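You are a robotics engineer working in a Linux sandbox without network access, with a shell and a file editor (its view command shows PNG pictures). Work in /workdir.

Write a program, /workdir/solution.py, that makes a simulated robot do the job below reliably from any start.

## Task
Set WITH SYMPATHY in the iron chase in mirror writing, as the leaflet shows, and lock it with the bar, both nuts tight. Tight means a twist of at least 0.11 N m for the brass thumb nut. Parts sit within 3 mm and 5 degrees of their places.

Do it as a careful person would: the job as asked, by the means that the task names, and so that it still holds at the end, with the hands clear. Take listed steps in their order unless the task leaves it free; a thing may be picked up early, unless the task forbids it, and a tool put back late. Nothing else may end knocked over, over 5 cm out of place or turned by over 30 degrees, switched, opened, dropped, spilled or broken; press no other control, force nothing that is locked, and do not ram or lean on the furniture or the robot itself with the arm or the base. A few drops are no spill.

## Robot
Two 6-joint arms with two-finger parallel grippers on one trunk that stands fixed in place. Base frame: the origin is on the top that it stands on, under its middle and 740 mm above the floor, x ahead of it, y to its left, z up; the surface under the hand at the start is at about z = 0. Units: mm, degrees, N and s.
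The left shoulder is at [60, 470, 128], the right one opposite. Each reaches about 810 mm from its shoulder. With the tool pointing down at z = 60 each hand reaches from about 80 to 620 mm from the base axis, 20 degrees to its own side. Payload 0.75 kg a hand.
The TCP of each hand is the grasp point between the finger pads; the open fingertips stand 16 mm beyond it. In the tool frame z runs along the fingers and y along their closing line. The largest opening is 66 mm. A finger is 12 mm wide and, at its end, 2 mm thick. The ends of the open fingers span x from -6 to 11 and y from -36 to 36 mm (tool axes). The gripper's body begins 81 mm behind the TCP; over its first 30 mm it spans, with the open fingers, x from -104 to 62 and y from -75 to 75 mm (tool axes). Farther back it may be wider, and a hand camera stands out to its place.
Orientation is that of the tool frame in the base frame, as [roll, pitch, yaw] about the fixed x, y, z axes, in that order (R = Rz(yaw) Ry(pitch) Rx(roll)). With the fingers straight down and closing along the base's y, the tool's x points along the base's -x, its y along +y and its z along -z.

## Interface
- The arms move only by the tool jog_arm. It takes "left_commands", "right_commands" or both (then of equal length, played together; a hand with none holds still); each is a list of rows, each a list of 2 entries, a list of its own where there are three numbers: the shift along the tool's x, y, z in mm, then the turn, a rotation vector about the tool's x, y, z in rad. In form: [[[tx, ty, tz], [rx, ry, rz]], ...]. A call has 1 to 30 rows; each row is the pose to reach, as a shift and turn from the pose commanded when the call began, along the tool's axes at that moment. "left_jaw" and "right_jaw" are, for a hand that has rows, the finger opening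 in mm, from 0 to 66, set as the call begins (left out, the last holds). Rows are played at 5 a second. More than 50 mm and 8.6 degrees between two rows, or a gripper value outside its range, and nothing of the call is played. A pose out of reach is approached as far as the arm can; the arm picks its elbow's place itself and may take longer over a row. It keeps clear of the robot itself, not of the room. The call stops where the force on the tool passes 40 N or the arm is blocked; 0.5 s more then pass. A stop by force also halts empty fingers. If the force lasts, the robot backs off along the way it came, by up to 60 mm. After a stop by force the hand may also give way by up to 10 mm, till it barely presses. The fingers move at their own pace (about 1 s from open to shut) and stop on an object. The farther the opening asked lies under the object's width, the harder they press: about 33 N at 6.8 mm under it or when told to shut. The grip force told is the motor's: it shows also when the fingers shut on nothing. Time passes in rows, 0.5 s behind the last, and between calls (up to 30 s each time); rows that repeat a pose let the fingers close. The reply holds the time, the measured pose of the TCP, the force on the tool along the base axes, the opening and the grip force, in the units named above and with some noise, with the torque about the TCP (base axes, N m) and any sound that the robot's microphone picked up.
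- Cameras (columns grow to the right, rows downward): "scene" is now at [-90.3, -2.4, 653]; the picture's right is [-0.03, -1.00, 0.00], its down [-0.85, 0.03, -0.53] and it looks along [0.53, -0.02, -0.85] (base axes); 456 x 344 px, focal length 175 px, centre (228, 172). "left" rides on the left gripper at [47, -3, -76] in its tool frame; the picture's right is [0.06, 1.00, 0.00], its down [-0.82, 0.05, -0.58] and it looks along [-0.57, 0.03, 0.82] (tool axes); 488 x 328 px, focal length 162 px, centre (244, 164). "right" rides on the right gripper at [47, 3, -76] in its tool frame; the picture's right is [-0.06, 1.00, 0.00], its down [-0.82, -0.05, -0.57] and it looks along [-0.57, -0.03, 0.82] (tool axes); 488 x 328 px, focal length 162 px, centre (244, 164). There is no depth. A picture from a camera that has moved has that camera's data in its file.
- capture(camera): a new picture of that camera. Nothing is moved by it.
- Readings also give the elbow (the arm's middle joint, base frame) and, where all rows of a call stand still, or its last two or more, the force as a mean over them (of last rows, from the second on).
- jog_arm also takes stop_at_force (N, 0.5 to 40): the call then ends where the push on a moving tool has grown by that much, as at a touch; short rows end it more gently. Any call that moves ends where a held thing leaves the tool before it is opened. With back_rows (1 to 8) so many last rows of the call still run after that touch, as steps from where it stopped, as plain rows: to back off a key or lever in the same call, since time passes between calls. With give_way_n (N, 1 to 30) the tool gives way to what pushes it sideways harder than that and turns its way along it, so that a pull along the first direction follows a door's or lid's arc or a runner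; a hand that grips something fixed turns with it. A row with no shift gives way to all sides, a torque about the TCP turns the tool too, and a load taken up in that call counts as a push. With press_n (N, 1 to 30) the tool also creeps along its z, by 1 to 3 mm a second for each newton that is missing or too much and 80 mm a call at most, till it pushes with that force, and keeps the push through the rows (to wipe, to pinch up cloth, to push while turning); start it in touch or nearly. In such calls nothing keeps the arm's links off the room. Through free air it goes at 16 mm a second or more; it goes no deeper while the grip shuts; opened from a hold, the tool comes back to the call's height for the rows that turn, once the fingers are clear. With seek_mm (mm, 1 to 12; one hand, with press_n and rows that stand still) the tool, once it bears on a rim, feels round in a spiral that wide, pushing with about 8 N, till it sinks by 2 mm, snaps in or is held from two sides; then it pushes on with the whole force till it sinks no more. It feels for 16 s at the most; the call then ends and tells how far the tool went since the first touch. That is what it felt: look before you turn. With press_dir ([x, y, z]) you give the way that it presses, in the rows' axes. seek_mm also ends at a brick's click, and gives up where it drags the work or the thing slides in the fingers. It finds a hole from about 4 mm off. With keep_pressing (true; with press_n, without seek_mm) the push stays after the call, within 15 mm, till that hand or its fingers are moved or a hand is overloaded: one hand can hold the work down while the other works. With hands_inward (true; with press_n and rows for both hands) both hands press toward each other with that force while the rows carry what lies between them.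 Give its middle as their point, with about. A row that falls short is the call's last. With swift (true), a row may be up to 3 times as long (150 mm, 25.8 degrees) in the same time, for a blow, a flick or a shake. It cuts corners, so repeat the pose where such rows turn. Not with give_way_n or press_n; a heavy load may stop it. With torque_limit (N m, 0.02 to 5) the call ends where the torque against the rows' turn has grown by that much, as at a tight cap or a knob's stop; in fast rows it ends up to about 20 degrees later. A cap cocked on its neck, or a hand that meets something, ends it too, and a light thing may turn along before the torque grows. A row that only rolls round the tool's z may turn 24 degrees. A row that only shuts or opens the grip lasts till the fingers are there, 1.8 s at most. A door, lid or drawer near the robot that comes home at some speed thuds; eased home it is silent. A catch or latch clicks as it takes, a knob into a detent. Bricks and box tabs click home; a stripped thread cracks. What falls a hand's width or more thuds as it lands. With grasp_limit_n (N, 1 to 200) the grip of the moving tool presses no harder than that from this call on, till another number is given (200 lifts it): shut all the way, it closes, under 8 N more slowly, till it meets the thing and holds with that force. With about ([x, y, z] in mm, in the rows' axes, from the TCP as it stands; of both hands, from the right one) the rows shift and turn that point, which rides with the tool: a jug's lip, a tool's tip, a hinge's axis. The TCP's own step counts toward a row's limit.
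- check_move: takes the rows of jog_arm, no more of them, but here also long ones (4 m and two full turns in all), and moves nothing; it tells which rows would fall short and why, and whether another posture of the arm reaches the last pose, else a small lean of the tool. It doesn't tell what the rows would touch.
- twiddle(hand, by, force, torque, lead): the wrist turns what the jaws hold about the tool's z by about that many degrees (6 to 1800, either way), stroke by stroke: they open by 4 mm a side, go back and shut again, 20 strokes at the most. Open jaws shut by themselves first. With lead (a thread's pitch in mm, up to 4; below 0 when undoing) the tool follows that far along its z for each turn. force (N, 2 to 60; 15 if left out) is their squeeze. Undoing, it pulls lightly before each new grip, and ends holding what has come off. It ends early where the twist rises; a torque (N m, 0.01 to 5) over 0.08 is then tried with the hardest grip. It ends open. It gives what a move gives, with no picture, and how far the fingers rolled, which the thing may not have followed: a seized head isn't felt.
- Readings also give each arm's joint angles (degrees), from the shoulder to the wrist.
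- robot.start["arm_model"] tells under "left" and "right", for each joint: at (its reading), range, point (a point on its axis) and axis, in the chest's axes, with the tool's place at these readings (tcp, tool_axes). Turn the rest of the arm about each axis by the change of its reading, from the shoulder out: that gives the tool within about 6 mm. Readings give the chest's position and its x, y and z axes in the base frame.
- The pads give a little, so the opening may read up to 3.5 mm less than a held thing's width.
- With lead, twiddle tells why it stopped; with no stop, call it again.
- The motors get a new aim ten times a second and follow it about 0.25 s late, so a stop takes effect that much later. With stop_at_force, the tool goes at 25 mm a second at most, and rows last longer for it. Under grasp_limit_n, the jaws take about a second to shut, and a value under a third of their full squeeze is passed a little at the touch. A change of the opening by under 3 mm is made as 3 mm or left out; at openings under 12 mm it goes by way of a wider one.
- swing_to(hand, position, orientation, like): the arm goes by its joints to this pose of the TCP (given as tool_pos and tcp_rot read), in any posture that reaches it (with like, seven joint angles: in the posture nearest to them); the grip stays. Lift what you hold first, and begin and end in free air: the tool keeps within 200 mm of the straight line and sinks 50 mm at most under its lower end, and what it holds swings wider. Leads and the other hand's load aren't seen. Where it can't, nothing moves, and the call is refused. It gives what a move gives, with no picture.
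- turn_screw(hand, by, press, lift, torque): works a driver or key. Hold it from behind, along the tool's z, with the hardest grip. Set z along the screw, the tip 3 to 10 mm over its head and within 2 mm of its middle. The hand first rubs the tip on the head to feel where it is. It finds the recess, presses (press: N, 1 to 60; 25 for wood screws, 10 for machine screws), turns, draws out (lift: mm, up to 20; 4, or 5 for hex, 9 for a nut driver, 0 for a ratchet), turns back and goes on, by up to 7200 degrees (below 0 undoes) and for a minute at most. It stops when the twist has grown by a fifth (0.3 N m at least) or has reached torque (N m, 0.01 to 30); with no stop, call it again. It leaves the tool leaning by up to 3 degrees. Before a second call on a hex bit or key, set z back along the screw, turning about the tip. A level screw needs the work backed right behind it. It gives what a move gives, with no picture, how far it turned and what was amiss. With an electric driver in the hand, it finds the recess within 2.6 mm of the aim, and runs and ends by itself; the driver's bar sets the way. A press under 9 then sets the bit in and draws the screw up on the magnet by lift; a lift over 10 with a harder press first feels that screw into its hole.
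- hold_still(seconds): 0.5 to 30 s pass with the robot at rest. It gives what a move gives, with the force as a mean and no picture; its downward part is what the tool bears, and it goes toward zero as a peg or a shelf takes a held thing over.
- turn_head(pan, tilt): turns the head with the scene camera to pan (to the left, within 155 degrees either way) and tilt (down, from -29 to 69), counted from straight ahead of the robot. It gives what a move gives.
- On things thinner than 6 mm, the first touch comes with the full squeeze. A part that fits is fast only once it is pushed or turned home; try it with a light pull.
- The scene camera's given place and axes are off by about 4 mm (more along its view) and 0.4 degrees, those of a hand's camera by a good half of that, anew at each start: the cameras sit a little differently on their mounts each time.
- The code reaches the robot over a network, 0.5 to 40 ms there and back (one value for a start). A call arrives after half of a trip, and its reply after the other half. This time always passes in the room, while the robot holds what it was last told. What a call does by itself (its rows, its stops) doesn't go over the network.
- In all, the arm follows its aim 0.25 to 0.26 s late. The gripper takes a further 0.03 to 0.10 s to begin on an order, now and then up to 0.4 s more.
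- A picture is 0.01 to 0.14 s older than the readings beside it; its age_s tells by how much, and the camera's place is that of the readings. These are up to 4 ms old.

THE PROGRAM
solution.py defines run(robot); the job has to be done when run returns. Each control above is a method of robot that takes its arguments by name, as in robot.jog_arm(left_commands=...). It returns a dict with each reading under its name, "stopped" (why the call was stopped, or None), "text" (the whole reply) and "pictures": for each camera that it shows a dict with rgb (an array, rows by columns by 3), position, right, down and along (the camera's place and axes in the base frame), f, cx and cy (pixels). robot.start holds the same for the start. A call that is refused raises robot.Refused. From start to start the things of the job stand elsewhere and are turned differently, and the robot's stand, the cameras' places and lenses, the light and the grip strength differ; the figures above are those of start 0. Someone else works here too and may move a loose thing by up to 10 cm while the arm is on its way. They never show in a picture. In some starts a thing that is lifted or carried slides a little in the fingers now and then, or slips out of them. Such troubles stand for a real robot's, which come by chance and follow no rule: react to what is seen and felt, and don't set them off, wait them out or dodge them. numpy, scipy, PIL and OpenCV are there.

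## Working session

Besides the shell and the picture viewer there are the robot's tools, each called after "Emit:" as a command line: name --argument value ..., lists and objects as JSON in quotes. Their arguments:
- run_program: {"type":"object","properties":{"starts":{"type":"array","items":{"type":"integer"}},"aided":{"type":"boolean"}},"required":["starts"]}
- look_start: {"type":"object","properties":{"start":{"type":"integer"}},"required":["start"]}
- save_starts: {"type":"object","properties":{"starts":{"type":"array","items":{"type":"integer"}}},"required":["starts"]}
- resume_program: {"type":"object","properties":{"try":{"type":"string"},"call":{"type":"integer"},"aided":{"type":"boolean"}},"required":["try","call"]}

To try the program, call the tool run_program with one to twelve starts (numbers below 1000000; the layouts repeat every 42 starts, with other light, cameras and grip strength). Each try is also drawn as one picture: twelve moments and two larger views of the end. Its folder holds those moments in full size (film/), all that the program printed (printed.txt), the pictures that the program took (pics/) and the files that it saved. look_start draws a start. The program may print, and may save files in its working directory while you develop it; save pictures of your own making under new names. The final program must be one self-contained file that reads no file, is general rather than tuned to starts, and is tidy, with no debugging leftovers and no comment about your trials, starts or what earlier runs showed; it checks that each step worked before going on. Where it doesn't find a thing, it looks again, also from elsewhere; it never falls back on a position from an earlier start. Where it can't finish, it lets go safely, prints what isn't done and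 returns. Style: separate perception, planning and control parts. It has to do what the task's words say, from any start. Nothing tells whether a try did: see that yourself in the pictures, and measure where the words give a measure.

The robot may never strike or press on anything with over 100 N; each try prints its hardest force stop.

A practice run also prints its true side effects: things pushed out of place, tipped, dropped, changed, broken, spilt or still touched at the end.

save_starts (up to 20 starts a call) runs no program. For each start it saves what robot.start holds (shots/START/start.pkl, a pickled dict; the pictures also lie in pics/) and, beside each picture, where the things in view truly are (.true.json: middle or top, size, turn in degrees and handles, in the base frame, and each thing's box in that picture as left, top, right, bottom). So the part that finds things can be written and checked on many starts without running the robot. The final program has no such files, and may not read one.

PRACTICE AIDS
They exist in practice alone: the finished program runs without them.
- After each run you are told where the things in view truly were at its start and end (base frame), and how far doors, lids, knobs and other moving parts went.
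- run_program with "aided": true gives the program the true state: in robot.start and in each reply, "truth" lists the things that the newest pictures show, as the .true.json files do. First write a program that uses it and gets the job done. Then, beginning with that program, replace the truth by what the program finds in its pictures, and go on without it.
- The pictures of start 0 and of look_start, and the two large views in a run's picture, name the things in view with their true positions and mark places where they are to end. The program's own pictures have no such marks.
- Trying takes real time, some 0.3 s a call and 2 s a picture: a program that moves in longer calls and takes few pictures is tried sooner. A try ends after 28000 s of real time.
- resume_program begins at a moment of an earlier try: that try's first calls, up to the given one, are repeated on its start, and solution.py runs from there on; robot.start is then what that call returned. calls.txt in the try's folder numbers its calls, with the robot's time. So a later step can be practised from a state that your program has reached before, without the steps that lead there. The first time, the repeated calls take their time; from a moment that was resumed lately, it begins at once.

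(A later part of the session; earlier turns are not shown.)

```bash
cd /workdir; cat src/80_job.py
```

```text
class Scout:
    """Moves the hands about and keeps the bench's parts up to date from their pictures."""

    LOW, HIGH = np.array([-225.0, -480.0]), np.array([205.0, 480.0])

    def __init__(self, robot):
        base = inverse(self._find_mat(robot))
        self.bench = Bench()
        self.arms = [Arm(robot, name, base) for name in ('left', 'right')]
        self.planner = Planner(self.bench, self.arms, base)

    @staticmethod
    def _find_mat(robot):
        mat = find_mat(robot.start['pictures']['scene'])
        for pan, tilt in itertools.product((0, 25, -25), (58, 45)):
            if mat is None:
                robot.turn_head(pan=pan, tilt=tilt)
                mat = find_mat(robot.capture(camera='scene')['pictures']['scene'])
        if mat is None:
            raise Trouble('the mat was not found')
        return mat

    def _go(self, arm, goal, **options):
        if not arm.in_step:
            arm.resume_aim()
        if np.linalg.norm(goal[:3, 3] - arm.tool()[:3, 3]) > 150:
            arm.anchor = np.eye(4)
        load = load_points(arm.load.shape, arm.held) if arm.load else None
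        path = (self.planner.route(arm, arm.joints, goal, load, arm.load)
                or self.planner.route(arm, arm.joints, goal, load, arm.load, room=0.1))
        if path is None:
            raise Trouble(f'no free way for the {arm.name} arm')
        arm.parked = False
        arm.follow(path, 50 if arm.load else 70, rest=1, **options)

    def park(self, arm):
        if not arm.parked:
            self._go(arm, arm.calibration.shoulder @ pose(tool_down(0), (250, 0, 90)))
            arm.parked = True

    def travel(self, arm, goal, jaw=None):
        """Takes a hand to a pose through free air, with the other arm out of the way."""
        for other in self.arms:
            if other is not arm:
                self.park(other)
        self._go(arm, goal, **({} if jaw is None else {arm.name + '_jaw': jaw}))

    def back_off(self, arm):
        """Draws a hand out of the parts: an empty one along its fingers, a loaded one straight up."""
        if not arm.in_step:
            arm.resume_aim()
        tool = arm.tool()
        if arm.load:
            rise = SAFE_HEIGHT - 12 - apply(tool @ arm.held, arm.load.shape.corners)[:, 2].min()
            if rise > 0:
                arm.reach(shift(z=min(rise, 15)) @ tool, 8, free=False)
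                arm.follow(arm.line(shift(z=rise) @ tool) + [arm.solve(backed_off(tool))], 20, free=False)
        elif apply(tool, TIP)[2] < SAFE_HEIGHT:
            arm.reach(tool @ shift(z=-12), 7)
            arm.reach(backed_off(tool), rest=1)

    def observe(self, stations):
        """The views from these arms and tool poses."""
        views = []
        for arm in sorted(self.arms, key=lambda arm: arm.parked):
            goals = [tool for taker, tool in stations if taker is arm]
            while goals:
                goals.sort(key=lambda tool: -np.abs((arm.solve(tool) - arm.joints) * (3, 3, 3, 1, 1, 0.8)).max())
                try:
                    self.travel(arm, goals.pop(), 66)
                    views.append(arm.look())
                    say('  view', arm.name, arm.tool()[:3, 3], views[-1].located, len(arm.calibration.sightings), difference(arm.tool(), arm.calibration.tool(arm.joints)) * DD)  #dev
                except Trouble as trouble:
                    say('  view failed', trouble)  #dev
                    self.back_off(arm)
        return views

    def calibrate(self):
        """Lets each arm learn its errors from the mat, starting at a corner, where no grid line can be mistaken."""
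        views = []
        for arm, side in zip(self.arms, (1, -1)):
            for x, y, yaw, tilt in ((-20, 310, 45, 0), (30, 400, -60, -12), (-60, 330, -20, 12), (60, 270, 80, 0)):
                choices = [pose(tool_down(side * (yaw + more) * DEG, tilt * DEG), (x, side * y, 135)) for more in (0, -30, 30, -60)]
                views += self.observe([(arm, tool) for tool in choices if self.planner.strain(arm, tool) < NEVER][:1])
        return views

    def survey(self, low, high, views=()):
        """Looks over the table between two corners, forgets the loose parts that are gone and adds new ones."""
        low, high = np.maximum(low, self.LOW), np.minimum(high, self.HIGH)
        points = lattice(*[np.linspace(a, b, int((b - a) / 35) + 2) for a, b in zip(low, high)], [20.0])
        count = 3 + int(np.prod(high - low) / 26000)
        stations = self.planner.viewpoints(points, UP, count, (120,), (-15, 0, 15, 30), 25 + count * 1.5, views)
        views = list(views) + self.observe(stations)
        if len(views) > count:
            views = [arm.calibration.locate(view.picture, view.opening, False)
                     for arm in self.arms for view in views if view.calibration is arm.calibration]
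        for part in [part for part in self.bench.parts if not part.set and part.shape is not CHASE]:
            if (part.centre[:2] > low).all() and (part.centre[:2] < high).all():
                chosen = views_of(views, part.corners, 7)
                if not chosen or self.bench.fit(part, chosen).match < 0.5:
                    self.bench.parts.remove(part)
        self.bench.discover(views, low, high)
        for part in [part for part in self.bench.parts if not part.sure and not part.studies]:
            self.study(part)
        say('bench', *['\n    ' + desc(part) for part in self.bench.parts])  #dev

    def study(self, part):
        """Looks at a part from several sides and reads it anew; drops it from the bench if nothing is there."""
        faces = np.vstack([np.eye(3), -np.eye(3)])
        normals = faces @ part.frame[:3, :3].T
        shown = normals[:, 2] > -0.5
        points = apply(part.frame, faces * part.shape.half)
        stations = self.planner.viewpoints(points[shown], normals[shown], 3, (80, 110), (-15, 0, 15, 30, 45), 25, part.views)
        views = part.views[-5:] + self.observe(stations)
        say('study', desc(part))  #dev
        self.bench.parts.remove(part)
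        if part.shape.name in BLOCKS:
            found = [self.bench.best_block(views, part.frame, part.shape.half), self.bench.find_block(views, part.centre)]
        else:
            found = [self.bench.fit(Part(part.shape, part.frame), views, (7, 4, 2.5, 1.5))]
        best = max(filter(None, found), key=lambda other: other.gain, default=None)
        say('   ->', *[other and desc(other) for other in found])  #dev
        if best and best.match > 0.42 and self.bench.has_room(best):
            best.studies = part.studies + 1
            self.bench.parts.append(best)

    def search(self, shape, place):
        """Looks for a missing part in ever wider circles."""
        say('search', shape.name, place)  #dev
        count = len(self.bench.parts)
        for radius in (45, 135, 1000):
            radius += shape.half.max() - 15
            self.survey(place[:2] - radius, place[:2] + radius)
            if len(self.bench.parts) > count:
                return

    def lose(self, part, place):
        self.bench.parts.remove(part)
        self.search(part.shape, place)

    def confirm(self, part, view, read):
        """Checks in a close view that a part is still where it was, and that a block is the one it was taken for."""
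        moved = self.bench.track(part, view)
        say('    pick', moved, desc(self.bench.last))  #dev
        if moved is None:
            self.lose(part, part.centre)
        if moved is None or moved > 4:
            raise Trouble(f'the {part.shape.name} was not where it had been seen')
        if read and not self.bench.read_again(part):
            raise Trouble(f'the {part.shape.name} had been misread')
        if read and not part.sure and part.studies < 2:
            self.study(part)
            raise Trouble(f'the {part.shape.name} could not be read')

    def find_again(self, part, view, expected):
        """Measures a part that has just been put down or pushed."""
        part.frame = expected
        self.bench.fit(part, [view], (5, 3, 2, 1.5))
        say('    rest', desc(part), difference(part.frame, expected) * DD)  #dev
        if part.match < 0.55:
            count = len(self.bench.parts)
            self.study(part)
            if len(self.bench.parts) < count:
                self.search(part.shape, expected[:3, 3])
        elif part.shape.name in BLOCKS and not part.sure:
            self.bench.read_again(part)

    def check_chase(self, view):
        """Measures the chase in a view; False if it isn't where it was."""
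        chase, solids = self.bench.chase, self.bench.around(self.bench.chase)
        fits = [fit_edges(Part(CHASE, chase.frame), [view], solids, reaches, (give, give, 1e-3, 1e-5, 1e-5, give / 120))
                for give, reaches in ((0.15, (2, 1.5)), (2, (4, 2.5, 1.5)), (5, (12, 7, 4, 2.5, 1.5)))]
        best = fits[np.argmax([found.gain - doubt for found, doubt in zip(fits, (0, 5, 10))])]
        say('    chase', view.located, fits.index(best), *[f'{f.gain:.0f}' for f in fits], f'm{best.match:.2f}', best.centre[:2], f'{heading(best.frame) / DEG:.2f}')  #dev
        if best.match > 0.45:
            self.bench.move(chase, best.frame)
        return best.match > 0.45

    def find_chase(self):
        """Finds the chase after it has been moved, with what is set in it."""
        old = self.bench.chase
        filling = [part for part in self.bench.parts if part.set]
        self.bench.parts = [part for part in self.bench.parts if part not in filling + [old]]
        self.survey(old.centre[:2] - 220, old.centre[:2] + 220)
        new = (self.bench.of(CHASE) or [old])[0]
        self.bench.parts = [part for part in self.bench.parts if not within(part, new)] + filling + [old]
        self.bench.move(old, new.frame)


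def within(part, chase):
    return (np.abs(apply(inverse(chase.frame), part.centre))[:2] < CHASE_HALF[:2]).all()


class Setter:
    """Picks the parts and sets them in the chase."""

    def __init__(self, scout):
        self.scout, self.bench, self.planner = scout, scout.bench, scout.planner
        self.filled = [None] * len(SLOTS)

    def offset(self, part, index):
        """A part's shift and turn from its place, in the chase's axes."""
        frame = inverse(self.bench.chase.frame) @ part.frame
        steps = [difference(frame @ turned, SLOTS[index].frame) for turned in symmetries(part.shape)]
        return min(steps, key=lambda step: abs(step[5])) * (1, 1, 1, 1, 1, part.shape is not NUT)

    def is_placed(self, part, index):
        """Whether a part lies so near its place that what follows will bring it home."""
        x, y, z, *angles = self.offset(part, index)
        if part.shape is NUT:
            return np.hypot(x, y) < 2.5 and -2 < z < 9 and np.linalg.norm(angles) < 10 * DEG
        if part.shape is STRIP:
            return -30 < x < 3 and abs(y) < 4 and part.flat and abs(z) < 2 and abs(angles[2]) < 10 * DEG
        if part.shape is BAR:
            return np.hypot(x, y) < 2 and z + STUD_Y * abs(angles[0]) < 3
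        closing = SLOTS[index + 1].shape is not STRIP and SLOTS[index + 1].spare < 10
        return -3.5 < x < 2 and -2 < y < (1.3 if closing else 3.5) and z < 2 and np.linalg.norm(angles) < 4 * DEG

    def mark_set(self, part, index):
        say('HOME', index, part.shape.name, self.offset(part, index) * DD, 't', max(arm.reply['clock'] for arm in self.scout.arms), f'cpu {time.process_time():.0f}')  #dev
        self.filled[index], part.set = part, True

    def enclose(self, arm, goal):
        """Brings open fingers round a part."""
        arm.reach(goal @ shift(z=-22))
        arm.settle(goal @ shift(z=-22), 1.2, 3, 3)
        arm.creep(goal)
        rep(arm, '    at', goal)  #dev
        if arm.miss(goal) > 5 or arm.settle(goal, 0.9, 0.7, 5) > 2.5:
            raise Trouble('the fingers did not get round a part')

    def take(self, move):
        """Checks that the part is as expected, grips it and lifts it."""
        part, (_, arm, grasp, opening) = move.part, move.pick
        self.scout.travel(arm, backed_off(part.frame @ grasp.hold), opening)
        KIND[0] = 'pick'  #dev
        self.scout.confirm(part, arm.look(), move.rest is None and part.shape.name in BLOCKS)
        self.enclose(arm, part.frame @ grasp.hold)
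        arm.set_jaw(0)
        rep(arm, '    shut', part.frame @ grasp.hold)  #dev
        if not -4.5 < arm.opening - grasp.width < 1.5:
            arm.set_jaw(opening)
            raise Trouble(f'the grip on the {part.shape.name} failed')
        held = inverse(arm.tool()) @ part.frame
        held = nudged(held, np.r_[0, -held[1, 3], 0, np.cross(held[:3, :3] @ grasp.hold[:3, 1], (0, 1, 0))])
        arm.load, arm.held, part.views = part, held, []
        self.scout.back_off(arm)

    def check_load(self, arm):
        """Measures in a new picture how the part sits in the fingers. Returns the view."""
        KIND[0] = 'held'  #dev
        view, part = arm.look(), arm.load
        tool, tries = arm.tool(), []
        for reaches, spread in (((4, 2.5, 1.5), (1, 0.3, 1.2, 0.01, 0.1, 0.015)),
                                ((12, 8, 4, 2.5, 1.5), (3, 0.3, 3, 0.01, 0.2, 0.015))):
            if not tries or tries[0].match < 0.6:
                tries.append(fit_edges(Part(part.shape, part.frame), [view], [], reaches, spread, tool[:3, :3]))
        best = max(tries, key=lambda found: found.gain)
        say('    held', f'm{best.match:.2f} n{best.support:.0f}', tries.index(best), difference(inverse(tool) @ best.frame, arm.held) * DD, arm.opening)  #dev
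        if best.match < 0.4:
            raise Trouble(f'the {part.shape.name} is not seen in the fingers')
        part.frame, arm.held = best.frame, inverse(tool) @ best.frame
        return view

    def let_go(self, arm, spare=11):
        part = arm.load
        part.frame, part.flat = arm.tool() @ arm.held, False
        arm.load = None
        arm.set_jaw(arm.opening + spare)
        self.scout.back_off(arm)

    def check_rest(self, arm, part, expected):
        KIND[0] = 'rest'  #dev
        view = arm.look()
        if within(part, self.bench.chase):
            self.scout.check_chase(view)
        self.scout.find_again(part, view, expected)

    def lay_down(self, arm, target, rest):
        part = arm.load
        self.scout.travel(arm, shift(z=55) @ target @ inverse(arm.held))
        with contextlib.suppress(Trouble):
            self.check_load(arm)
        goal = shift(z=1) @ target @ inverse(arm.held)
        arm.reach(shift(z=14) @ goal)
        arm.creep(goal)
        rep(arm, '    down', goal)  #dev
        self.let_go(arm)
        self.check_rest(arm, part, rest)

    def _tool(self, arm, target, x, y, z, roll=0.0):
        """The tool's pose that has the load so far from a target, in the chase's axes."""
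        return self.bench.chase.frame @ nudged(target, np.array([x, y, z, roll, 0, 0])) @ inverse(arm.held)

    def _aim(self, arm):
        if not self.scout.check_chase(self.check_load(arm)):
            raise Trouble('the chase is not where it was')

    def _bring(self, arm, target, *offset, limit=3.0, give=3.0):
        """Creeps with the load to an offset from a target; it must get there within a limit."""
        goal = self._tool(arm, target, *offset)
        arm.creep(goal, 4)
        rep(arm, '    bring' + str(np.round(offset[:3], 1)), goal)  #dev
        if arm.miss(goal, give) > limit:
            raise Trouble(f'the {arm.load.shape.name} met something on its way')

    def set_block(self, arm, index, target):
        """Lowers a block beside its place and slides it against the back and its neighbour.

        The last of a row has no room beside it: it slides in from the front, along the side wall."""
        spare, front = SLOTS[index].spare, -BLOCK_DEPTH
        neighbour = index > 0 and SLOTS[index - 1].shape is not STRIP
        gap = max(self.offset(self.filled[index - 1], index - 1)[1], 0) if neighbour else 0
        if spare > 10:
            way = [(-4, gap + 4, 3), (1.5, gap + 3, 6), (1.2, -2.2, 6)]
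        else:
            way = [(front - 4, spare - 4, 3), (front - 3, spare + 1.5, 6), (front + 5, spare + 1, 3.8),
                   (1.5, spare + 0.6, 6), (1, spare / 2, 6)]
        self.scout.travel(arm, self._tool(arm, target, *way[0][:2], 45))
        self._aim(arm)
        arm.reach(self._tool(arm, target, *way[0][:2], 28), 12)
        for x, y, limit in way:
            self._bring(arm, target, x, y, 1.5, limit=limit)
        self.let_go(arm)

    def set_strip(self, arm, index, target):
        """Dips one end of a strip in, touches the wall with it, and lays the strip a finger's room from the type."""
        back = min(SLOTS[index].spare - 1.3, 15)
        entry, roll = -back + 3 * (back < 15), 3 * DEG
        self.scout.travel(arm, self._tool(arm, target, entry, 3.5, 45))
        self._aim(arm)
        arm.reach(self._tool(arm, target, entry, 3.5, 30, roll), 12)
        self._bring(arm, target, entry, 3.5, 12.3, roll)
        self._bring(arm, target, entry, -2.3, 12.3, roll, limit=6)
        self._bring(arm, target, -back, -1, 3, limit=4)
        self.let_go(arm, 5)

    def push_strip(self, part, index):
        """Pushes a strip that lies in the chase up to the type, which packs the row."""
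        choice = self.planner.push(SLOTS[index])
        if choice is None:
            raise Trouble('the strip is out of reach')
        arm, tool = choice[0], inverse(self.bench.chase.frame) @ choice[1]
        self.scout.travel(arm, backed_off(self.bench.chase.frame @ shift(-15) @ tool), PUSH_OPENING)
        self.check_rest(arm, part, part.frame)
        if part not in self.bench.parts or not self.is_placed(part, index):
            raise Trouble('the strip does not lie flat in the chase')
        chase, behind = self.bench.chase.frame, self.offset(part, index)[0] - 7
        arm.reach(chase @ shift(behind, 0, 16) @ tool)
        for ahead in (behind, 5.5, -5):
            arm.creep(chase @ shift(ahead) @ tool)
            rep(arm, '    push', chase @ tool)  #dev
        self.scout.back_off(arm)
        self.check_rest(arm, part, chase @ SLOTS[index].frame)
        step = self.offset(part, index)
        for k in range(index):  #dev
            if self.filled[k] and self.filled[k].shape is not STRIP and k > index - 9:  #dev
                b = fit_edges(Part(self.filled[k].shape, self.filled[k].frame), part.views[-1:], self.bench.around(self.filled[k]), (4, 2.5, 1.5), FLAT)  #dev
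                say('      row', k, f'm{b.match:.2f} n{b.support:.0f}', self.offset(b, k)[[0, 1, 5]] * (1, 1, 57.3))  #dev
        if part in self.bench.parts and part.flat and step[0] - STRIP_HALF[1] * abs(step[5]) > -1.2:
            self.mark_set(part, index)

    def thread_on(self, arm, target, holes):
        """Brings the load's holes over the studs and lowers it a little, again and again till they are in."""
        above = STUD_TOP - target[2, 3] + arm.load.shape.half[2]
        feet = np.array([(0, y, -arm.load.shape.half[2]) for y in holes])
        self.scout.travel(arm, self._tool(arm, target, 0, 0, above + 22))
        self._aim(arm)
        for attempt in range(14):
            dither = rz(2.4 * attempt)[:2, 0] * 0.5 * max(attempt - 2, 0) ** 0.5
            arm.reach(self._tool(arm, target, *dither, above + 4), 6)
            self._aim(arm)
            arm.settle(self._tool(arm, target, *dither, above + 3), 0.4, 1.5)
            rep(arm, '    over', self._tool(arm, target, *dither, above + 3))  #dev
            arm.creep(self._tool(arm, target, *dither, above - 5), 2)
            rep(arm, '    peck', self._tool(arm, target, *dither, above))  #dev
            self._aim(arm)
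            holes_at = apply(inverse(self.bench.chase.frame) @ arm.load.frame, feet)
            say('    holes', (holes_at - (STUD_X, 0, STUD_TOP)).ravel())  #dev
            if holes_at[:, 2].max() < STUD_TOP - 1.7:
                return
        raise Trouble(f'the {arm.load.shape.name} would not go on')

    def set_bar(self, arm, index, target):
        self.thread_on(arm, target, (-STUD_Y, STUD_Y))
        self._bring(arm, target, 0, 0, 7, limit=2, give=2.5)
        self.let_go(arm, 5)

    def set_nut(self, arm, index, target):
        self.thread_on(arm, target, (0,))
        part, arm.load = arm.load, None
        self.turn_nut(arm, part, index)

    def turn_nut(self, arm, part, index):
        """Gives the nut between the fingers up to two turns, and marks it as set once it is down and tight."""
        height = self.offset(part, index)[2]
        reply = arm.twiddle(by=720, lead=1.0, torque=0.2)
        say('    twiddle', reply['clock'], reply['stopped'], [l for l in reply['text'].split('\n') if not l.startswith(('left', 'right', 'clock', 'chest', 'head'))], reply[arm.name + '_torque'], arm.opening)  #dev
        rep(arm, '    after', part.frame @ pose(rz(heading(inverse(part.frame) @ arm.tool()) - np.pi)) @ NUT_HOLD)  #dev
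        arm.set_jaw(40)
        self.scout.back_off(arm)
        self.check_rest(arm, part, self.bench.chase.frame @ shift(z=max(height - 2, 0)) @ SLOTS[index].frame)
        say('    nut', self.offset(part, index) * DD)  #dev
        if reply.get('fingers rolled', 720) < 700 and self.offset(part, index)[2] < 1.5:
            self.mark_set(part, index)

    def tighten(self, part, index):
        seat = shift(z=max(self.offset(part, index)[2], 0)) @ SLOTS[index].frame
        choice = self.planner.easiest([self.bench.chase.frame @ seat @ grasp.hold for grasp in setting_grasps(NUT)])
        if choice is None:
            raise Trouble('the nut is out of reach')
        arm, tool = choice[0], inverse(self.bench.chase.frame) @ choice[1]
        self.scout.travel(arm, backed_off(choice[1]), 40)
        self.scout.check_chase(arm.look())
        self.enclose(arm, self.bench.chase.frame @ tool)
        self.turn_nut(arm, part, index)

    def fill(self, index):
        """Does the next step toward having a slot filled."""
        slot, chase = SLOTS[index], self.bench.chase
        loose = [part for part in self.bench.of(slot.shape) if not part.set]
        for part in loose:
            if self.is_placed(part, index):
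                return {STRIP: self.push_strip, NUT: self.tighten}.get(slot.shape, self.mark_set)(part, index)
        inside = [part for part in self.bench.parts if not part.set and part is not chase and within(part, chase)]
        strays = [part for part in inside if part not in loose]
        parts = [part for part in loose if part in inside] or [part for part in loose if part.sure] or loose
        if strays or not parts:
            return self.carry(self.planner.relay(strays[0]), index) if strays else self.look_for(slot.shape, index)
        self.carry(self.planner.next_move(parts, [chase.frame @ slot.frame @ turned for turned in symmetries(slot.shape)]), index)

    def carry(self, move, index):
        if move is None:
            raise Trouble('no way was found to grip a part')
        part, arm, origin = move.part, move.pick.arm, move.part.frame
        say(f'move {index} {desc(part)} {arm.name} cost {move.cost:.1f} open {move.pick.opening} tilt {lean(part.frame @ move.pick.grasp.hold @ pose(ry(np.pi))) / DEG:.0f}', 'direct' if move.rest is None else move.target[:3, 3])  #dev
        target = inverse(self.bench.chase.frame) @ move.target
        try:
            self.take(move)
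            if move.rest is not None:
                return self.lay_down(arm, move.target, move.rest)
            {STRIP: self.set_strip, BAR: self.set_bar, NUT: self.set_nut}.get(part.shape, self.set_block)(arm, index, target)
            if part.shape is not NUT:
                self.check_rest(arm, part, part.frame if part.shape is STRIP else self.bench.chase.frame @ target)
        except Trouble as trouble:
            say('trouble', trouble)  #dev
            self.planner.failures.append((arm, origin @ move.pick.grasp.hold))
            if arm.load:
                self.put_back(arm, origin)
            raise

    def put_back(self, arm, origin):
        """After trouble, takes what a hand still holds back to where it lay, or looks for what it has lost."""
        part = arm.load
        for _ in range(3):
            with contextlib.suppress(Trouble):
                arm.set_jaw(0)
                if arm.opening < 5:
                    break
                self.scout.back_off(arm)
                self.lay_down(arm, origin, origin)
            if not arm.load:
                return
        place = arm.tool()[:3, 3]
        self.empty_hand(arm)
        self.scout.lose(part, place)

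    def empty_hand(self, arm):
        """Lowers what a hand may hold straight down, lets go of it and backs off."""
        if arm.load and arm.opening > 5:
            bottom = apply(arm.tool() @ arm.held, arm.load.shape.corners)[:, 2].min()
            with contextlib.suppress(Trouble):
                arm.creep(shift(z=self.bench.level(arm.tool()[:3, 3]) - bottom) @ arm.tool())
        if arm.load:
            arm.load = None
            arm.set_jaw(arm.opening + 10)
        self.scout.back_off(arm)

    def look_for(self, shape, index):
        """Looks closer at the parts that may have been misread, turns them up, or else looks everywhere."""
        doubtful = [part for part in self.bench.parts if not part.set and part.shape is not CHASE
                    and (not part.sure or len(self.bench.of(part.shape)) > NEEDED[part.shape])]
        part = min(doubtful, key=lambda part: part.studies, default=None)
        if part and part.studies < 2:
            self.scout.study(part)
        elif part and not part.sure and part.studies < 4 and lean(part.frame) > 45 * DEG:
            part.studies += 1
            self.carry(self.planner.relay(part), index)
        else:
            self.scout.survey(self.scout.LOW, self.scout.HIGH)

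    def work(self):
        steps = collections.Counter()
        for k in range(START[0]): self.filled[k] = False  #dev
        while None in self.filled:
            index = self.filled.index(None)
            if index >= STOP[0]: return  #dev
            steps[index] += 1
            if steps[index] > 16:
                raise Trouble(f'the {SLOTS[index].shape.name} could not be set')
            try:
                self.fill(index)
            except Trouble as trouble:
                say('TROUBLE', trouble)  #dev
                for arm in self.scout.arms:
                    with contextlib.suppress(Trouble):
                        self.empty_hand(arm)


def run(robot):
    robot = Logged(robot)  #dev
    scout = Scout(robot)
    try:
        scout.survey(scout.LOW, scout.HIGH, scout.calibrate())
        Setter(scout).work()
    except Trouble as trouble:
        print('Not done:', trouble)
    for arm in scout.arms:
        scout.park(arm)
```

```bash
cd /workdir; cat src/10_geometry.py src/20_shapes.py src/70_arm.py
```

```text
"""Sets WITH SYMPATHY in the iron chase in mirror writing and locks it with the bar and both nuts.

All places are in the mat's frame: origin on the table under the mat's middle, x away from the robot,
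z up; lengths in mm, angles in rad. The file has four parts: shapes, perception, planning and control.
"""
import collections
import contextlib
import functools
import itertools

import cv2
import numpy as np
from scipy import ndimage
from scipy.spatial.transform import Rotation

DEG = np.pi / 180
UP = np.array([0.0, 0.0, 1.0])


# ======================================================================================================
# Shapes
# ======================================================================================================

def rx(a):
    c, s = np.cos(a), np.sin(a)
    return np.array([[1, 0, 0], [0, c, -s], [0, s, c]])


def ry(a):
    c, s = np.cos(a), np.sin(a)
    return np.array([[c, 0, s], [0, 1, 0], [-s, 0, c]])


def rz(a):
    c, s = np.cos(a), np.sin(a)
    return np.array([[c, -s, 0], [s, c, 0], [0, 0, 1]])


def turn(vector):
    return cv2.Rodrigues(np.array(vector, float))[0]


def turn_vector(rotation):
    return Rotation.from_matrix(rotation).as_rotvec()


def pose(rotation=None, position=(0, 0, 0)):
    result = np.eye(4)
    if rotation is not None:
        result[:3, :3] = rotation
    result[:3, 3] = position
    return result


def shift(x=0.0, y=0.0, z=0.0):
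    return pose(position=(x, y, z))


def inverse(frame):
    return pose(frame[:3, :3].T, -frame[:3, :3].T @ frame[:3, 3])


def apply(frame, points):
    return np.asarray(points) @ frame[:3, :3].T + frame[:3, 3]


def nudged(frame, step):
    """The frame shifted by step[:3] and turned about its own origin by step[3:6], in outer axes."""
    return pose(turn(step[3:6]) @ frame[:3, :3], frame[:3, 3] + step[:3])


def difference(frame, other):
    """The step that nudges other into frame."""
    return np.r_[frame[:3, 3] - other[:3, 3], turn_vector(frame[:3, :3] @ other[:3, :3].T)]


def heading(frame):
    return np.arctan2(frame[1, 0], frame[0, 0])


def lean(frame):
    return np.arccos(np.clip(frame[2, 2], -1, 1))


def unit(vectors):
    return vectors / np.maximum(np.linalg.norm(vectors, axis=-1, keepdims=True), 1e-9)


def lattice(*axes):
    return np.stack(np.meshgrid(*axes, indexing='ij'), -1).reshape(-1, len(axes))


def tool_down(yaw, tilt=0.0):
    """Tool axes with the fingers down and the camera looking along yaw; tilt leans the tips that way."""
    return rz(yaw) @ ry(np.pi - tilt)


MAT_HALF = np.array([139.0, 399.0])
MAT_TOP = 11.0
GRID_PITCH = 20.0

HIDDEN, MAT, PLAIN, STEEL, WOOD, BRASS = range(6)
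ANY_TINT, REDDER, YELLOWER, DARKER = np.array([[0, 0, 0], [1, -1, 0], [0.5, 0.5, -1], [-0.3, -0.3, -0.3]])

# Sizes are those of the outlines in a picture; the rounded edges make the wood a little larger than that.
BLOCK_DEPTH, BLOCK_HEIGHT, GLYPH_HEIGHT, ROUNDING = 29.8, 23.0, 2.4, 0.25
BLOCK_WIDTHS = {'butterfly': 44.4, 'W': 28.9, 'I': 11.7, 'T': 18.9, 'H': 21.9,
                'S': 17.9, 'Y': 20.85, 'M': 27.0, 'P': 19.5, 'A': 22.85}
ROWS = (['butterfly', *'WITH', 'butterfly'], [*'SYMPATHY'])

# The mirrored glyphs as x, y pairs, clockwise, holes counter-clockwise; of a symmetric one the right half.
GLYPHS = {
    'butterfly': ['1.8 5.1 7.5 8.5 12.7 9.9 17.4 10.1 19.7 8.4 18.7 5.7 13.7 1.7 10.4 -2.7 9 -6.9 3 -9.4'],
    'W': ['2.1 12.2 5.7 -3.5 8.9 12.2 12.6 12.2 7.8 -12.2 3.5 -12.2 0.1 4'],
    'I': ['2.7 12.3 2.7 -12.3'],
    'T': ['8 12.5 8 8.4 2 8.4 2 -12.3'],
    'H': ['4.9 2.6 4.9 12.3 9.4 12.3 9.4 -12.3 4.9 -12.3 4.9 -1.8'],
    'Y': ['0.1 2.6 4.4 12.3 8.8 12.3 2 -2.2 2 -12.3'],
    'M': ['0.1 -5 5.6 12.2 11.7 12.2 11.7 -12.1 7.7 -12.1 7.7 5 1.7 -12.1'],
    'A': ['2.3 12.3 9.9 -12.3 5.6 -12.3 3.9 -6.4', '2.6 -2.1 0.1 6.5'],
    'S': ['-0.5 12.2 3.6 11.4 5.8 8.8 6.4 4.5 4.9 0.7 -2.2 -2.9 -3.6 -5.4 -2.4 -8 0.2 -8.6 2.2 -7.9 3.3 -5.5 7.1 -5.5 '
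          '5.4 -10.3 1.3 -12.4 -4 -11.7 -6.7 -8.9 -7.6 -5 -6.1 -0.6 1.3 3.2 2.8 5.5 1.9 7.9 -1.5 8.4 -3.2 5.9 -6.8 5.9 '
          '-4.9 10.7'],
    'P': ['7.9 12.3 7.9 -12.3 3.8 -12.3 3.8 -3.2 -1.5 -3.2 -4.8 -2.3 -7.1 0.5 -7.9 4.6 -7.1 8.7 -4.8 11.5 -1.5 12.3',
          '3.8 8.2 -1.3 8.2 -3.2 6.8 -3.7 4.6 -3.2 2.3 -1.3 0.9 3.8 0.9'],
}

# The chase's x axis points to its closed wall; heights count from its middle.
CHASE_HALF = np.array([65.2, 99.1, 9.3])
CHASE_BACK, CHASE_SIDE, CHASE_FLOOR = 52.6, 86.4, -3.0
STUD_X, STUD_Y, STUD_TOP = -47.5, 55.0, 20.7
STRIP_HALF = np.array([6.75, 85.25, 6.4])
BAR_HALF = np.array([11.0, 85.5, 7.5])
NUT_HALF = np.array([12.8, 12.8, 10.5])


def rectangle(x, y):
    return np.array([[x, y], [x, -y], [-x, -y], [-x, y]])


def circle(radius, sides, centre=(0, 0)):
    angles = np.arange(sides) * 2 * np.pi / sides
    return np.c_[np.sin(angles), np.cos(angles)] * radius / np.cos(np.pi / sides) ** 0.5 + centre


def edge(start, end, first, second, outward, tint, least=0.02):
    """Samples of an edge that shows where both normals face the eye, with more of the tint on its inner side."""
    length = np.linalg.norm(end - start)
    count = int(np.ceil(length / (2.5 + length / 40))) if length > 1 else 0
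    places = (np.arange(count)[:, None] + 0.5) / max(count, 1)
    places = 0.5 + (places - 0.5) * max(1 - 1.5 / (length + 1e-9), 0)
    rest = np.r_[(end - start) / max(count, 1), first, second, outward, tint, least]
    return np.c_[start + (end - start) * places, np.tile(rest, (count, 1))]


def sides_of(polygon):
    corners = np.c_[polygon, np.zeros(len(polygon))]
    ends = np.roll(corners, -1, axis=0)
    normals = unit(np.cross(UP, ends - corners))
    return zip(corners, ends, normals, np.roll(normals, 1, axis=0))


def prism(polygon, low, high, tint, crease=ANY_TINT):
    """The outline and the creases of an upright prism."""
    edges = []
    for start, end, side, before in sides_of(polygon):
        meetings = [(start + high * UP, end + high * UP, UP, side), (start + low * UP, end + low * UP, -UP, side),
                    (start + low * UP, start + high * UP, before, side)]
        for a, b, first, second in meetings:
            edges += [edge(a, b, first, -second, second, tint, 0), edge(a, b, -first, second, first, tint, 0)]
            if first @ second < 0.5:
                edges.append(edge(a, b, first, second, second, crease, 0.15))
    return edges


def relief(polygon, low, high, tint, up=UP):
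    """The outline of a figure that stands out of a face, or lies in it."""
    return [edge(start + height * UP, end + height * UP, up, sign * side, side, tint, 0)
            for start, end, side, _ in sides_of(polygon) for height, sign in ((low, 1), (high, -1))]


class Shape:
    """A part's size, colour class, solid boxes (centre and half size) and edges."""

    def __init__(self, name, half, colour, edges, boxes=None):
        self.name, self.half, self.colour = name, np.array(half, float), colour
        self.boxes = np.array([(np.zeros(3), half)] if boxes is None else boxes, float)
        self.corners = lattice(*[(-1, 1)] * 3) * self.half
        self.edges = np.vstack(edges)


def block_shape(name):
    half = np.array([BLOCK_WIDTHS[name], BLOCK_DEPTH, BLOCK_HEIGHT]) / 2
    shoulder = half[2] - GLYPH_HEIGHT
    outlines = [np.array(text.split(), float).reshape(-1, 2) for text in GLYPHS[name]]
    outlines = [np.vstack([line, line[::-1] * (-1, 1)]) if line[:, 0].min() > 0 else line for line in outlines]
    edges = prism(rectangle(*half[:2]), -half[2], shoulder, YELLOWER)
    edges += [part for line in outlines for part in relief(line, shoulder, half[2], -YELLOWER)]
    shape = Shape(name, half, WOOD, edges, [(-GLYPH_HEIGHT / 2 * UP, half - GLYPH_HEIGHT / 2 * UP)])
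    canvas = np.zeros((32 * 8, 48 * 8), np.float32)
    cv2.fillPoly(canvas, [np.round((line + (24, 16)) * 8 - 0.5).astype(np.int32) for line in outlines], 1)
    shape.ink = cv2.resize(cv2.GaussianBlur(canvas, (0, 0), 10), (48, 32), interpolation=cv2.INTER_AREA).T.ravel()
    return shape


def chase_shape():
    x, y, z = CHASE_HALF
    rim = np.array([[x, y], [x, -y], [-x, -y], [-x, -CHASE_SIDE], [CHASE_BACK, -CHASE_SIDE],
                    [CHASE_BACK, CHASE_SIDE], [-x, CHASE_SIDE], [-x, y]])
    edges = []
    for index, (start, end, side, _) in enumerate(sides_of(rim)):
        outer = index not in (3, 4, 5)
        edges += [edge(start + z * UP, end + z * UP, UP, -side, side, REDDER if outer else ANY_TINT),
                  edge(start + z * UP, end + z * UP, UP, side, side, ANY_TINT, 0.15)]
        foot = -z * UP if outer else CHASE_FLOOR * UP
        edges.append(edge(start + foot, end + foot, UP, side, side, ANY_TINT, 0.15))
    lip = np.array([[-x, -CHASE_SIDE, CHASE_FLOOR], [-x, CHASE_SIDE, CHASE_FLOOR]])
    edges.append(edge(*lip, UP, UP, np.array([-1, 0, 0]), ANY_TINT))
    wall = (y - CHASE_SIDE) / 2
    boxes = [((0, 0, (CHASE_FLOOR - z) / 2), (x, y, (CHASE_FLOOR + z) / 2)), ((x - wall, 0, 0), (wall, y, z))]
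    for sign in (-1, 1):
        boxes += [((0, sign * (y - wall), 0), (x, wall, z)), ((STUD_X, sign * STUD_Y, STUD_TOP - 12), (3, 3, 12))]
    return Shape('chase', CHASE_HALF, STEEL, edges, boxes)


def bar_shape():
    edges = prism(rectangle(*BAR_HALF[:2]), -BAR_HALF[2], BAR_HALF[2], ANY_TINT)
    for sign, face in itertools.product((-1, 1), (-1, 1)):
        edges += relief(circle(3.3, 10, (0, sign * STUD_Y)), face * BAR_HALF[2], face * BAR_HALF[2], DARKER, face * UP)
    return Shape('bar', BAR_HALF, STEEL, edges)


def nut_shape():
    radius, _, top = NUT_HALF
    edges = prism(circle(radius, 24), top - 12, top, YELLOWER, YELLOWER) + relief(circle(3, 10), top, top, DARKER)
    boxes = [((0, 0, top - 6), (0.8 * radius, 0.8 * radius, 6)), ((0, 0, 0), (5, 5, top))]
    return Shape('nut', NUT_HALF, BRASS, edges, boxes)


BLOCKS = {name: block_shape(name) for name in BLOCK_WIDTHS}
STRIP = Shape('strip', STRIP_HALF, WOOD, prism(rectangle(*STRIP_HALF[:2]), -STRIP_HALF[2], STRIP_HALF[2], REDDER))
CHASE, BAR, NUT = chase_shape(), bar_shape(), nut_shape()

# A finger's outline as the hand camera sees it, in tool axes; y counts from the half opening.
TIP = np.array([3.8, 0.0, 16.1])
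FINGER = np.array([[-17.1, 4.5, -28.9], [-1.25, 0.1, 16.1], [8.85, 0.1, 16.1], [8.85, 2.1, 15], [14.5, 14.55, -13],
                   [29, 16, -47.5], [29, 90, -47.5], [-9, 90, -90], [-40, 10, -90]])


def fingers_shape(opening):
    edges = []
    for side in (-1, 1):
        outline = (FINGER + (0, opening / 2, 0)) * (1, side, 1)
        for index, outward in ((0, (0, -side, 0)), (1, (0, -side, 0)), (3, (1, 0, 1))):
            edges.append(edge(*outline[index:index + 2], -UP, -UP, np.array(outward), DARKER))
    return Shape('fingers', np.zeros(3), HIDDEN, edges)


class Part:
    """A thing of the job and its pose."""

    def __init__(self, shape, frame):
        self.shape, self.frame = shape, frame
        self.match = self.gain = self.support = 0.0
        self.views, self.information = [], None
        self.flat = self.set = self.sure = False
        self.studies = 0

    @property
    def centre(self):
        return self.frame[:3, 3]

    @property
    def corners(self):
        return apply(self.frame, self.shape.corners)

    def solids(self):
        return [(self.frame @ shift(*centre), half) for centre, half in self.shape.boxes]


MAT_SOLID = (shift(z=MAT_TOP / 2), np.r_[MAT_HALF + 1, MAT_TOP / 2])
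LEAFLET_SOLID = (shift(160, -40) @ pose(ry(14 * DEG)) @ shift(60, 0, 130), np.array([60, 240, 150]))
Slot = collections.namedtuple('Slot', 'shape frame spare')


def lay_out():
    """The parts' places in the chase in the leaflet's order, with the room left beside each."""
    slots, x, depth, width = [], CHASE_BACK, BLOCK_DEPTH + ROUNDING, 2 * (STRIP_HALF[0] + ROUNDING)
    for row in ROWS:
        y = -CHASE_SIDE
        for shape in map(BLOCKS.get, row):
            y += 2 * shape.half[0] + ROUNDING / 2
            middle = x - depth / 2, y - shape.half[0], CHASE_FLOOR + shape.half[2]
            slots.append(Slot(shape, pose(rz(-np.pi / 2), middle), CHASE_SIDE - y))
        x -= depth + width
        slots.append(Slot(STRIP, shift(x + width / 2, 0, CHASE_FLOOR + STRIP_HALF[2]), x - STUD_X - 3))
    slots.append(Slot(BAR, shift(STUD_X, 0, CHASE_FLOOR + BAR_HALF[2]), 0))
    nut_height = CHASE_FLOOR + 2 * BAR_HALF[2] + NUT_HALF[2]
    return slots + [Slot(NUT, shift(STUD_X, y, nut_height), 0) for y in (-STUD_Y, STUD_Y)]


def symmetries(shape):
    step = 30 if shape is NUT else 180 if shape in (STRIP, BAR, BLOCKS['I']) else 360
    return [pose(rz(yaw * DEG)) for yaw in range(0, 360, step)]


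SLOTS = lay_out()
NEEDED = collections.Counter([CHASE] + [slot.shape for slot in SLOTS])


# ======================================================================================================
# Control
# ======================================================================================================

class Trouble(Exception):
    """A step didn't go as planned."""


class Arm:
    """Moves one arm to true poses, allowing for its calibration and its joints' sag and friction."""

    def __init__(self, robot, name, base):
        self.robot, self.name = robot, name
        start, picture = robot.start, robot.start['pictures'][name]
        self.chain = Chain(start['arm_model'][name], start['chest position'])
        self.joints, self.opening = self.chain.solve(self.chain.start), start[name + '_opening']
        self.calibration = Calibration(self.chain, base, inverse(self.chain.start) @ reported_pose(picture),
                                       (picture['f'], picture['cx'], picture['cy']), self.joints)
        self.aim = self.joints.copy()
        self.bias = np.zeros(6)
        self.anchor = np.eye(4)
        self.reply = start
        self.in_step = self.parked = False
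        self.load = self.held = None

    def tool_at(self, joints):
        return self.anchor @ self.calibration.tool(joints)

    def tool(self):
        return self.tool_at(self.joints)

    def solve(self, tool):
        return self.calibration.joints(inverse(self.anchor) @ tool)

    def _read(self, reply):
        rotation = Rotation.from_euler('xyz', reply[self.name + '_tcp_rot'], degrees=True).as_matrix()
        joints = self.chain.solve(pose(rotation, reply[self.name + '_tool_pos']))
        self.joints = self.joints if np.isnan(joints).any() else joints
        self.opening, self.reply = reply[self.name + '_opening'], reply

    def _lag(self, joints, direction):
        """Where the joints come to rest, counted from their aim, after moving in these directions."""
        load = np.sin(joints[1])
        sag = np.array([0, 0.6 + 0.65 * load, 0.52, 0, -0.04, 0])
        friction = np.array([0.13, 0.44 + 0.47 * load, 0.38, 0.13, 0.19, 0.18])
        return (sag - direction * friction) * DEG + self.bias

    def resume_aim(self):
        """After a stop the commanded pose isn't known; this sets it anew where the arm stands."""
        aim = self.joints - self._lag(self.joints, 0)
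        frame = self.chain.forward(aim)
        angles = Rotation.from_matrix(frame[:3, :3]).as_euler('xyz', degrees=True)
        try:
            self._read(self.robot.swing_to(hand=self.name, position=frame[:3, 3].tolist(), orientation=angles.tolist(),
                                           like=self.reply[self.name + '_joint angles']))
            self.aim, self.in_step = aim, True
        except self.robot.Refused:
            pass

    def _rows(self, aims):
        """The rows for these aims; their turns run on past half a circle."""
        origin, rows, last = inverse(self.chain.forward(self.aim)), [], np.zeros(3)
        for aim in aims:
            step = origin @ self.chain.forward(aim)
            vector = turn_vector(step[:3, :3])
            last = min(vector, vector - 2 * np.pi * unit(vector), key=lambda choice: np.linalg.norm(choice - last))
            rows.append([step[:3, 3].tolist(), last.tolist()])
        return {self.name + '_commands': rows}

    def permits(self, path):
        """Asks the robot whether the arm stays clear of its own body on a path that comes near it."""
        if min(self.chain.links(joints)[2][-1, 0] for joints in path) > 290:
            return True
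        some = [path[index] for index in np.unique(np.linspace(0, len(path) - 1, 29).round().astype(int))]
        try:
            reply = self.robot.check_move(**self._rows([joints - self._lag(joints, 0) for joints in some]))
        except self.robot.Refused:
            return True
        return 'fall short' not in reply['text']

    def play(self, aims, **options):
        """Plays a list of joint aims as rows."""
        for first in range(0, len(aims), 30):
            batch = aims[first:first + 30]
            try:
                self._read(self.robot.jog_arm(**self._rows(batch), **options))
            except self.robot.Refused as refusal:
                raise Trouble(f'a move of the {self.name} arm was refused: {refusal}')
            self.aim = batch[-1]
            if self.reply['stopped'] or 'out of reach' in self.reply['text']:
                self.aim, self.in_step = self.joints, False
                raise Trouble(f"the {self.name} arm was stopped: {self.reply['stopped'] or 'out of reach'}")

    def follow(self, path, step=70.0, free=True, rest=0, **options):
        """Goes through the postures of a path, at most step mm a row, starting and ending gently."""
        corners = [self.joints] + list(path)
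        dense = np.vstack([np.linspace(a, b, 10, endpoint=False) for a, b in zip(corners, corners[1:])] + [corners[-1]])
        frames = [self.chain.forward(joints) for joints in dense]
        gaps = np.array([difference(b, a) for a, b in zip(frames, frames[1:])])
        lengths = np.maximum(np.linalg.norm(gaps[:, :3], axis=1), 230 * np.linalg.norm(gaps[:, 3:], axis=1))
        along = np.r_[0, np.cumsum(lengths + 1e-6)]
        count = int(np.ceil(along[-1] / step + 0.8))
        speeds = np.minimum(1, np.minimum(np.arange(1, count + 1) * 0.6, np.arange(count, 0, -1) * 0.4))
        marks = np.cumsum(speeds) / speeds.sum() * along[-1]
        postures = np.array([np.interp(marks, along, column) for column in dense.T]).T
        direction, aims = np.zeros(6), []
        for before, after in zip([self.joints] + list(postures), postures):
            direction = np.clip(direction + (after - before) / (0.08 * DEG), -1, 1)
            aims.append(after - self._lag(after, direction))
        self.play(aims + aims[-1:] * rest, swift=step > 22, **options)
        if free:
            moved = np.abs(direction) > 0.9
            self.bias += 0.3 * moved * np.clip(self.joints - postures[-1], -0.5 * DEG, 0.5 * DEG)

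    def line(self, target):
        """The postures along the straight way from the tool's pose to a target."""
        start = self.tool()
        gap = difference(target, start)
        count = 1 + int(max(np.linalg.norm(gap[:3]) / 15, np.linalg.norm(gap[3:]) / (8 * DEG)))
        path = [self.solve(nudged(start, gap * i / count)) for i in range(1, count + 1)]
        if self.chain.slack(np.array(path)).min() < -6 * DEG:
            raise Trouble(f'the {self.name} arm cannot reach that far')
        return path

    def reach(self, target, step=20.0, **options):
        self.follow(self.line(target), step, **options)

    def creep(self, target, step=5.0):
        """A slow straight move that may end in touch with something."""
        self.reach(target, step, free=False, stop_at_force=22)

    def miss(self, target, give=0.0):
        """How far the tool is from a pose; heights within give count as right."""
        gap = difference(target, self.tool())
        return max(np.hypot(np.linalg.norm(gap[:2]), max(abs(gap[2]) - give, 0)), 55 * np.linalg.norm(gap[3:]))

    def settle(self, target, tolerance, give=0.5, tries=6):
        """Closes in on a near pose: joints that are well off are made to slip, the others to creep."""
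        for _ in range(tries):
            goal = self.solve(shift(z=np.clip((self.tool() - target)[2, 3], -give / 2, give / 2)) @ target)
            if np.isnan(goal).any() or self.miss(target, give) < tolerance:
                break
            push = np.clip((goal - self.joints) / (0.1 * DEG), -1, 1)
            kick, rest = goal - self._lag(goal, push), goal - self._lag(goal, 0)
            self.play([(self.aim + kick) / 2, kick, kick, (kick + rest) / 2, rest, rest])
            self.bias += 0.3 * (np.abs(push) == 1) * np.clip(self.joints - goal, -0.3 * DEG, 0.3 * DEG)
            rep(self, '      settle', target)  #dev
        return self.miss(target, give)

    def set_jaw(self, width):
        """Moves the fingers while the joints are aimed so that they neither press nor slip."""
        if not self.in_step:
            self.resume_aim()
        rest = self.joints - self._lag(self.joints, 0)
        self.play([(self.aim + rest) / 2, rest])
        self.play([rest] * 2, **{self.name + '_jaw': float(np.clip(width, 0, 66))})

    def twiddle(self, **options):
        try:
            self._read(self.robot.twiddle(hand=self.name, **options))
        except self.robot.Refused as refusal:
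            raise Trouble(f'turning was refused: {refusal}')
        self.aim, self.in_step, reply = self.joints, False, self.reply
        self.resume_aim()
        return reply

    def look(self):
        """Takes a hand picture; where the mat places it, that also corrects the tool's pose nearby."""
        picture = self.robot.capture(camera=self.name)['pictures'][self.name]
        view = self.calibration.locate(picture, self.opening, self.load is None)
        self.joints = view.joints
        self.anchor = view.frame @ inverse(self.calibration.tool(view.joints) @ self.calibration.mount)
        if self.load:
            self.load.frame = self.tool() @ self.held
        self.robot.note('view', hand=self.name, frame=view.frame, lens=view.lens, located=view.located, kind=KIND[0], mount=self.calibration.mount, opening=self.opening)  #dev
        return view
```

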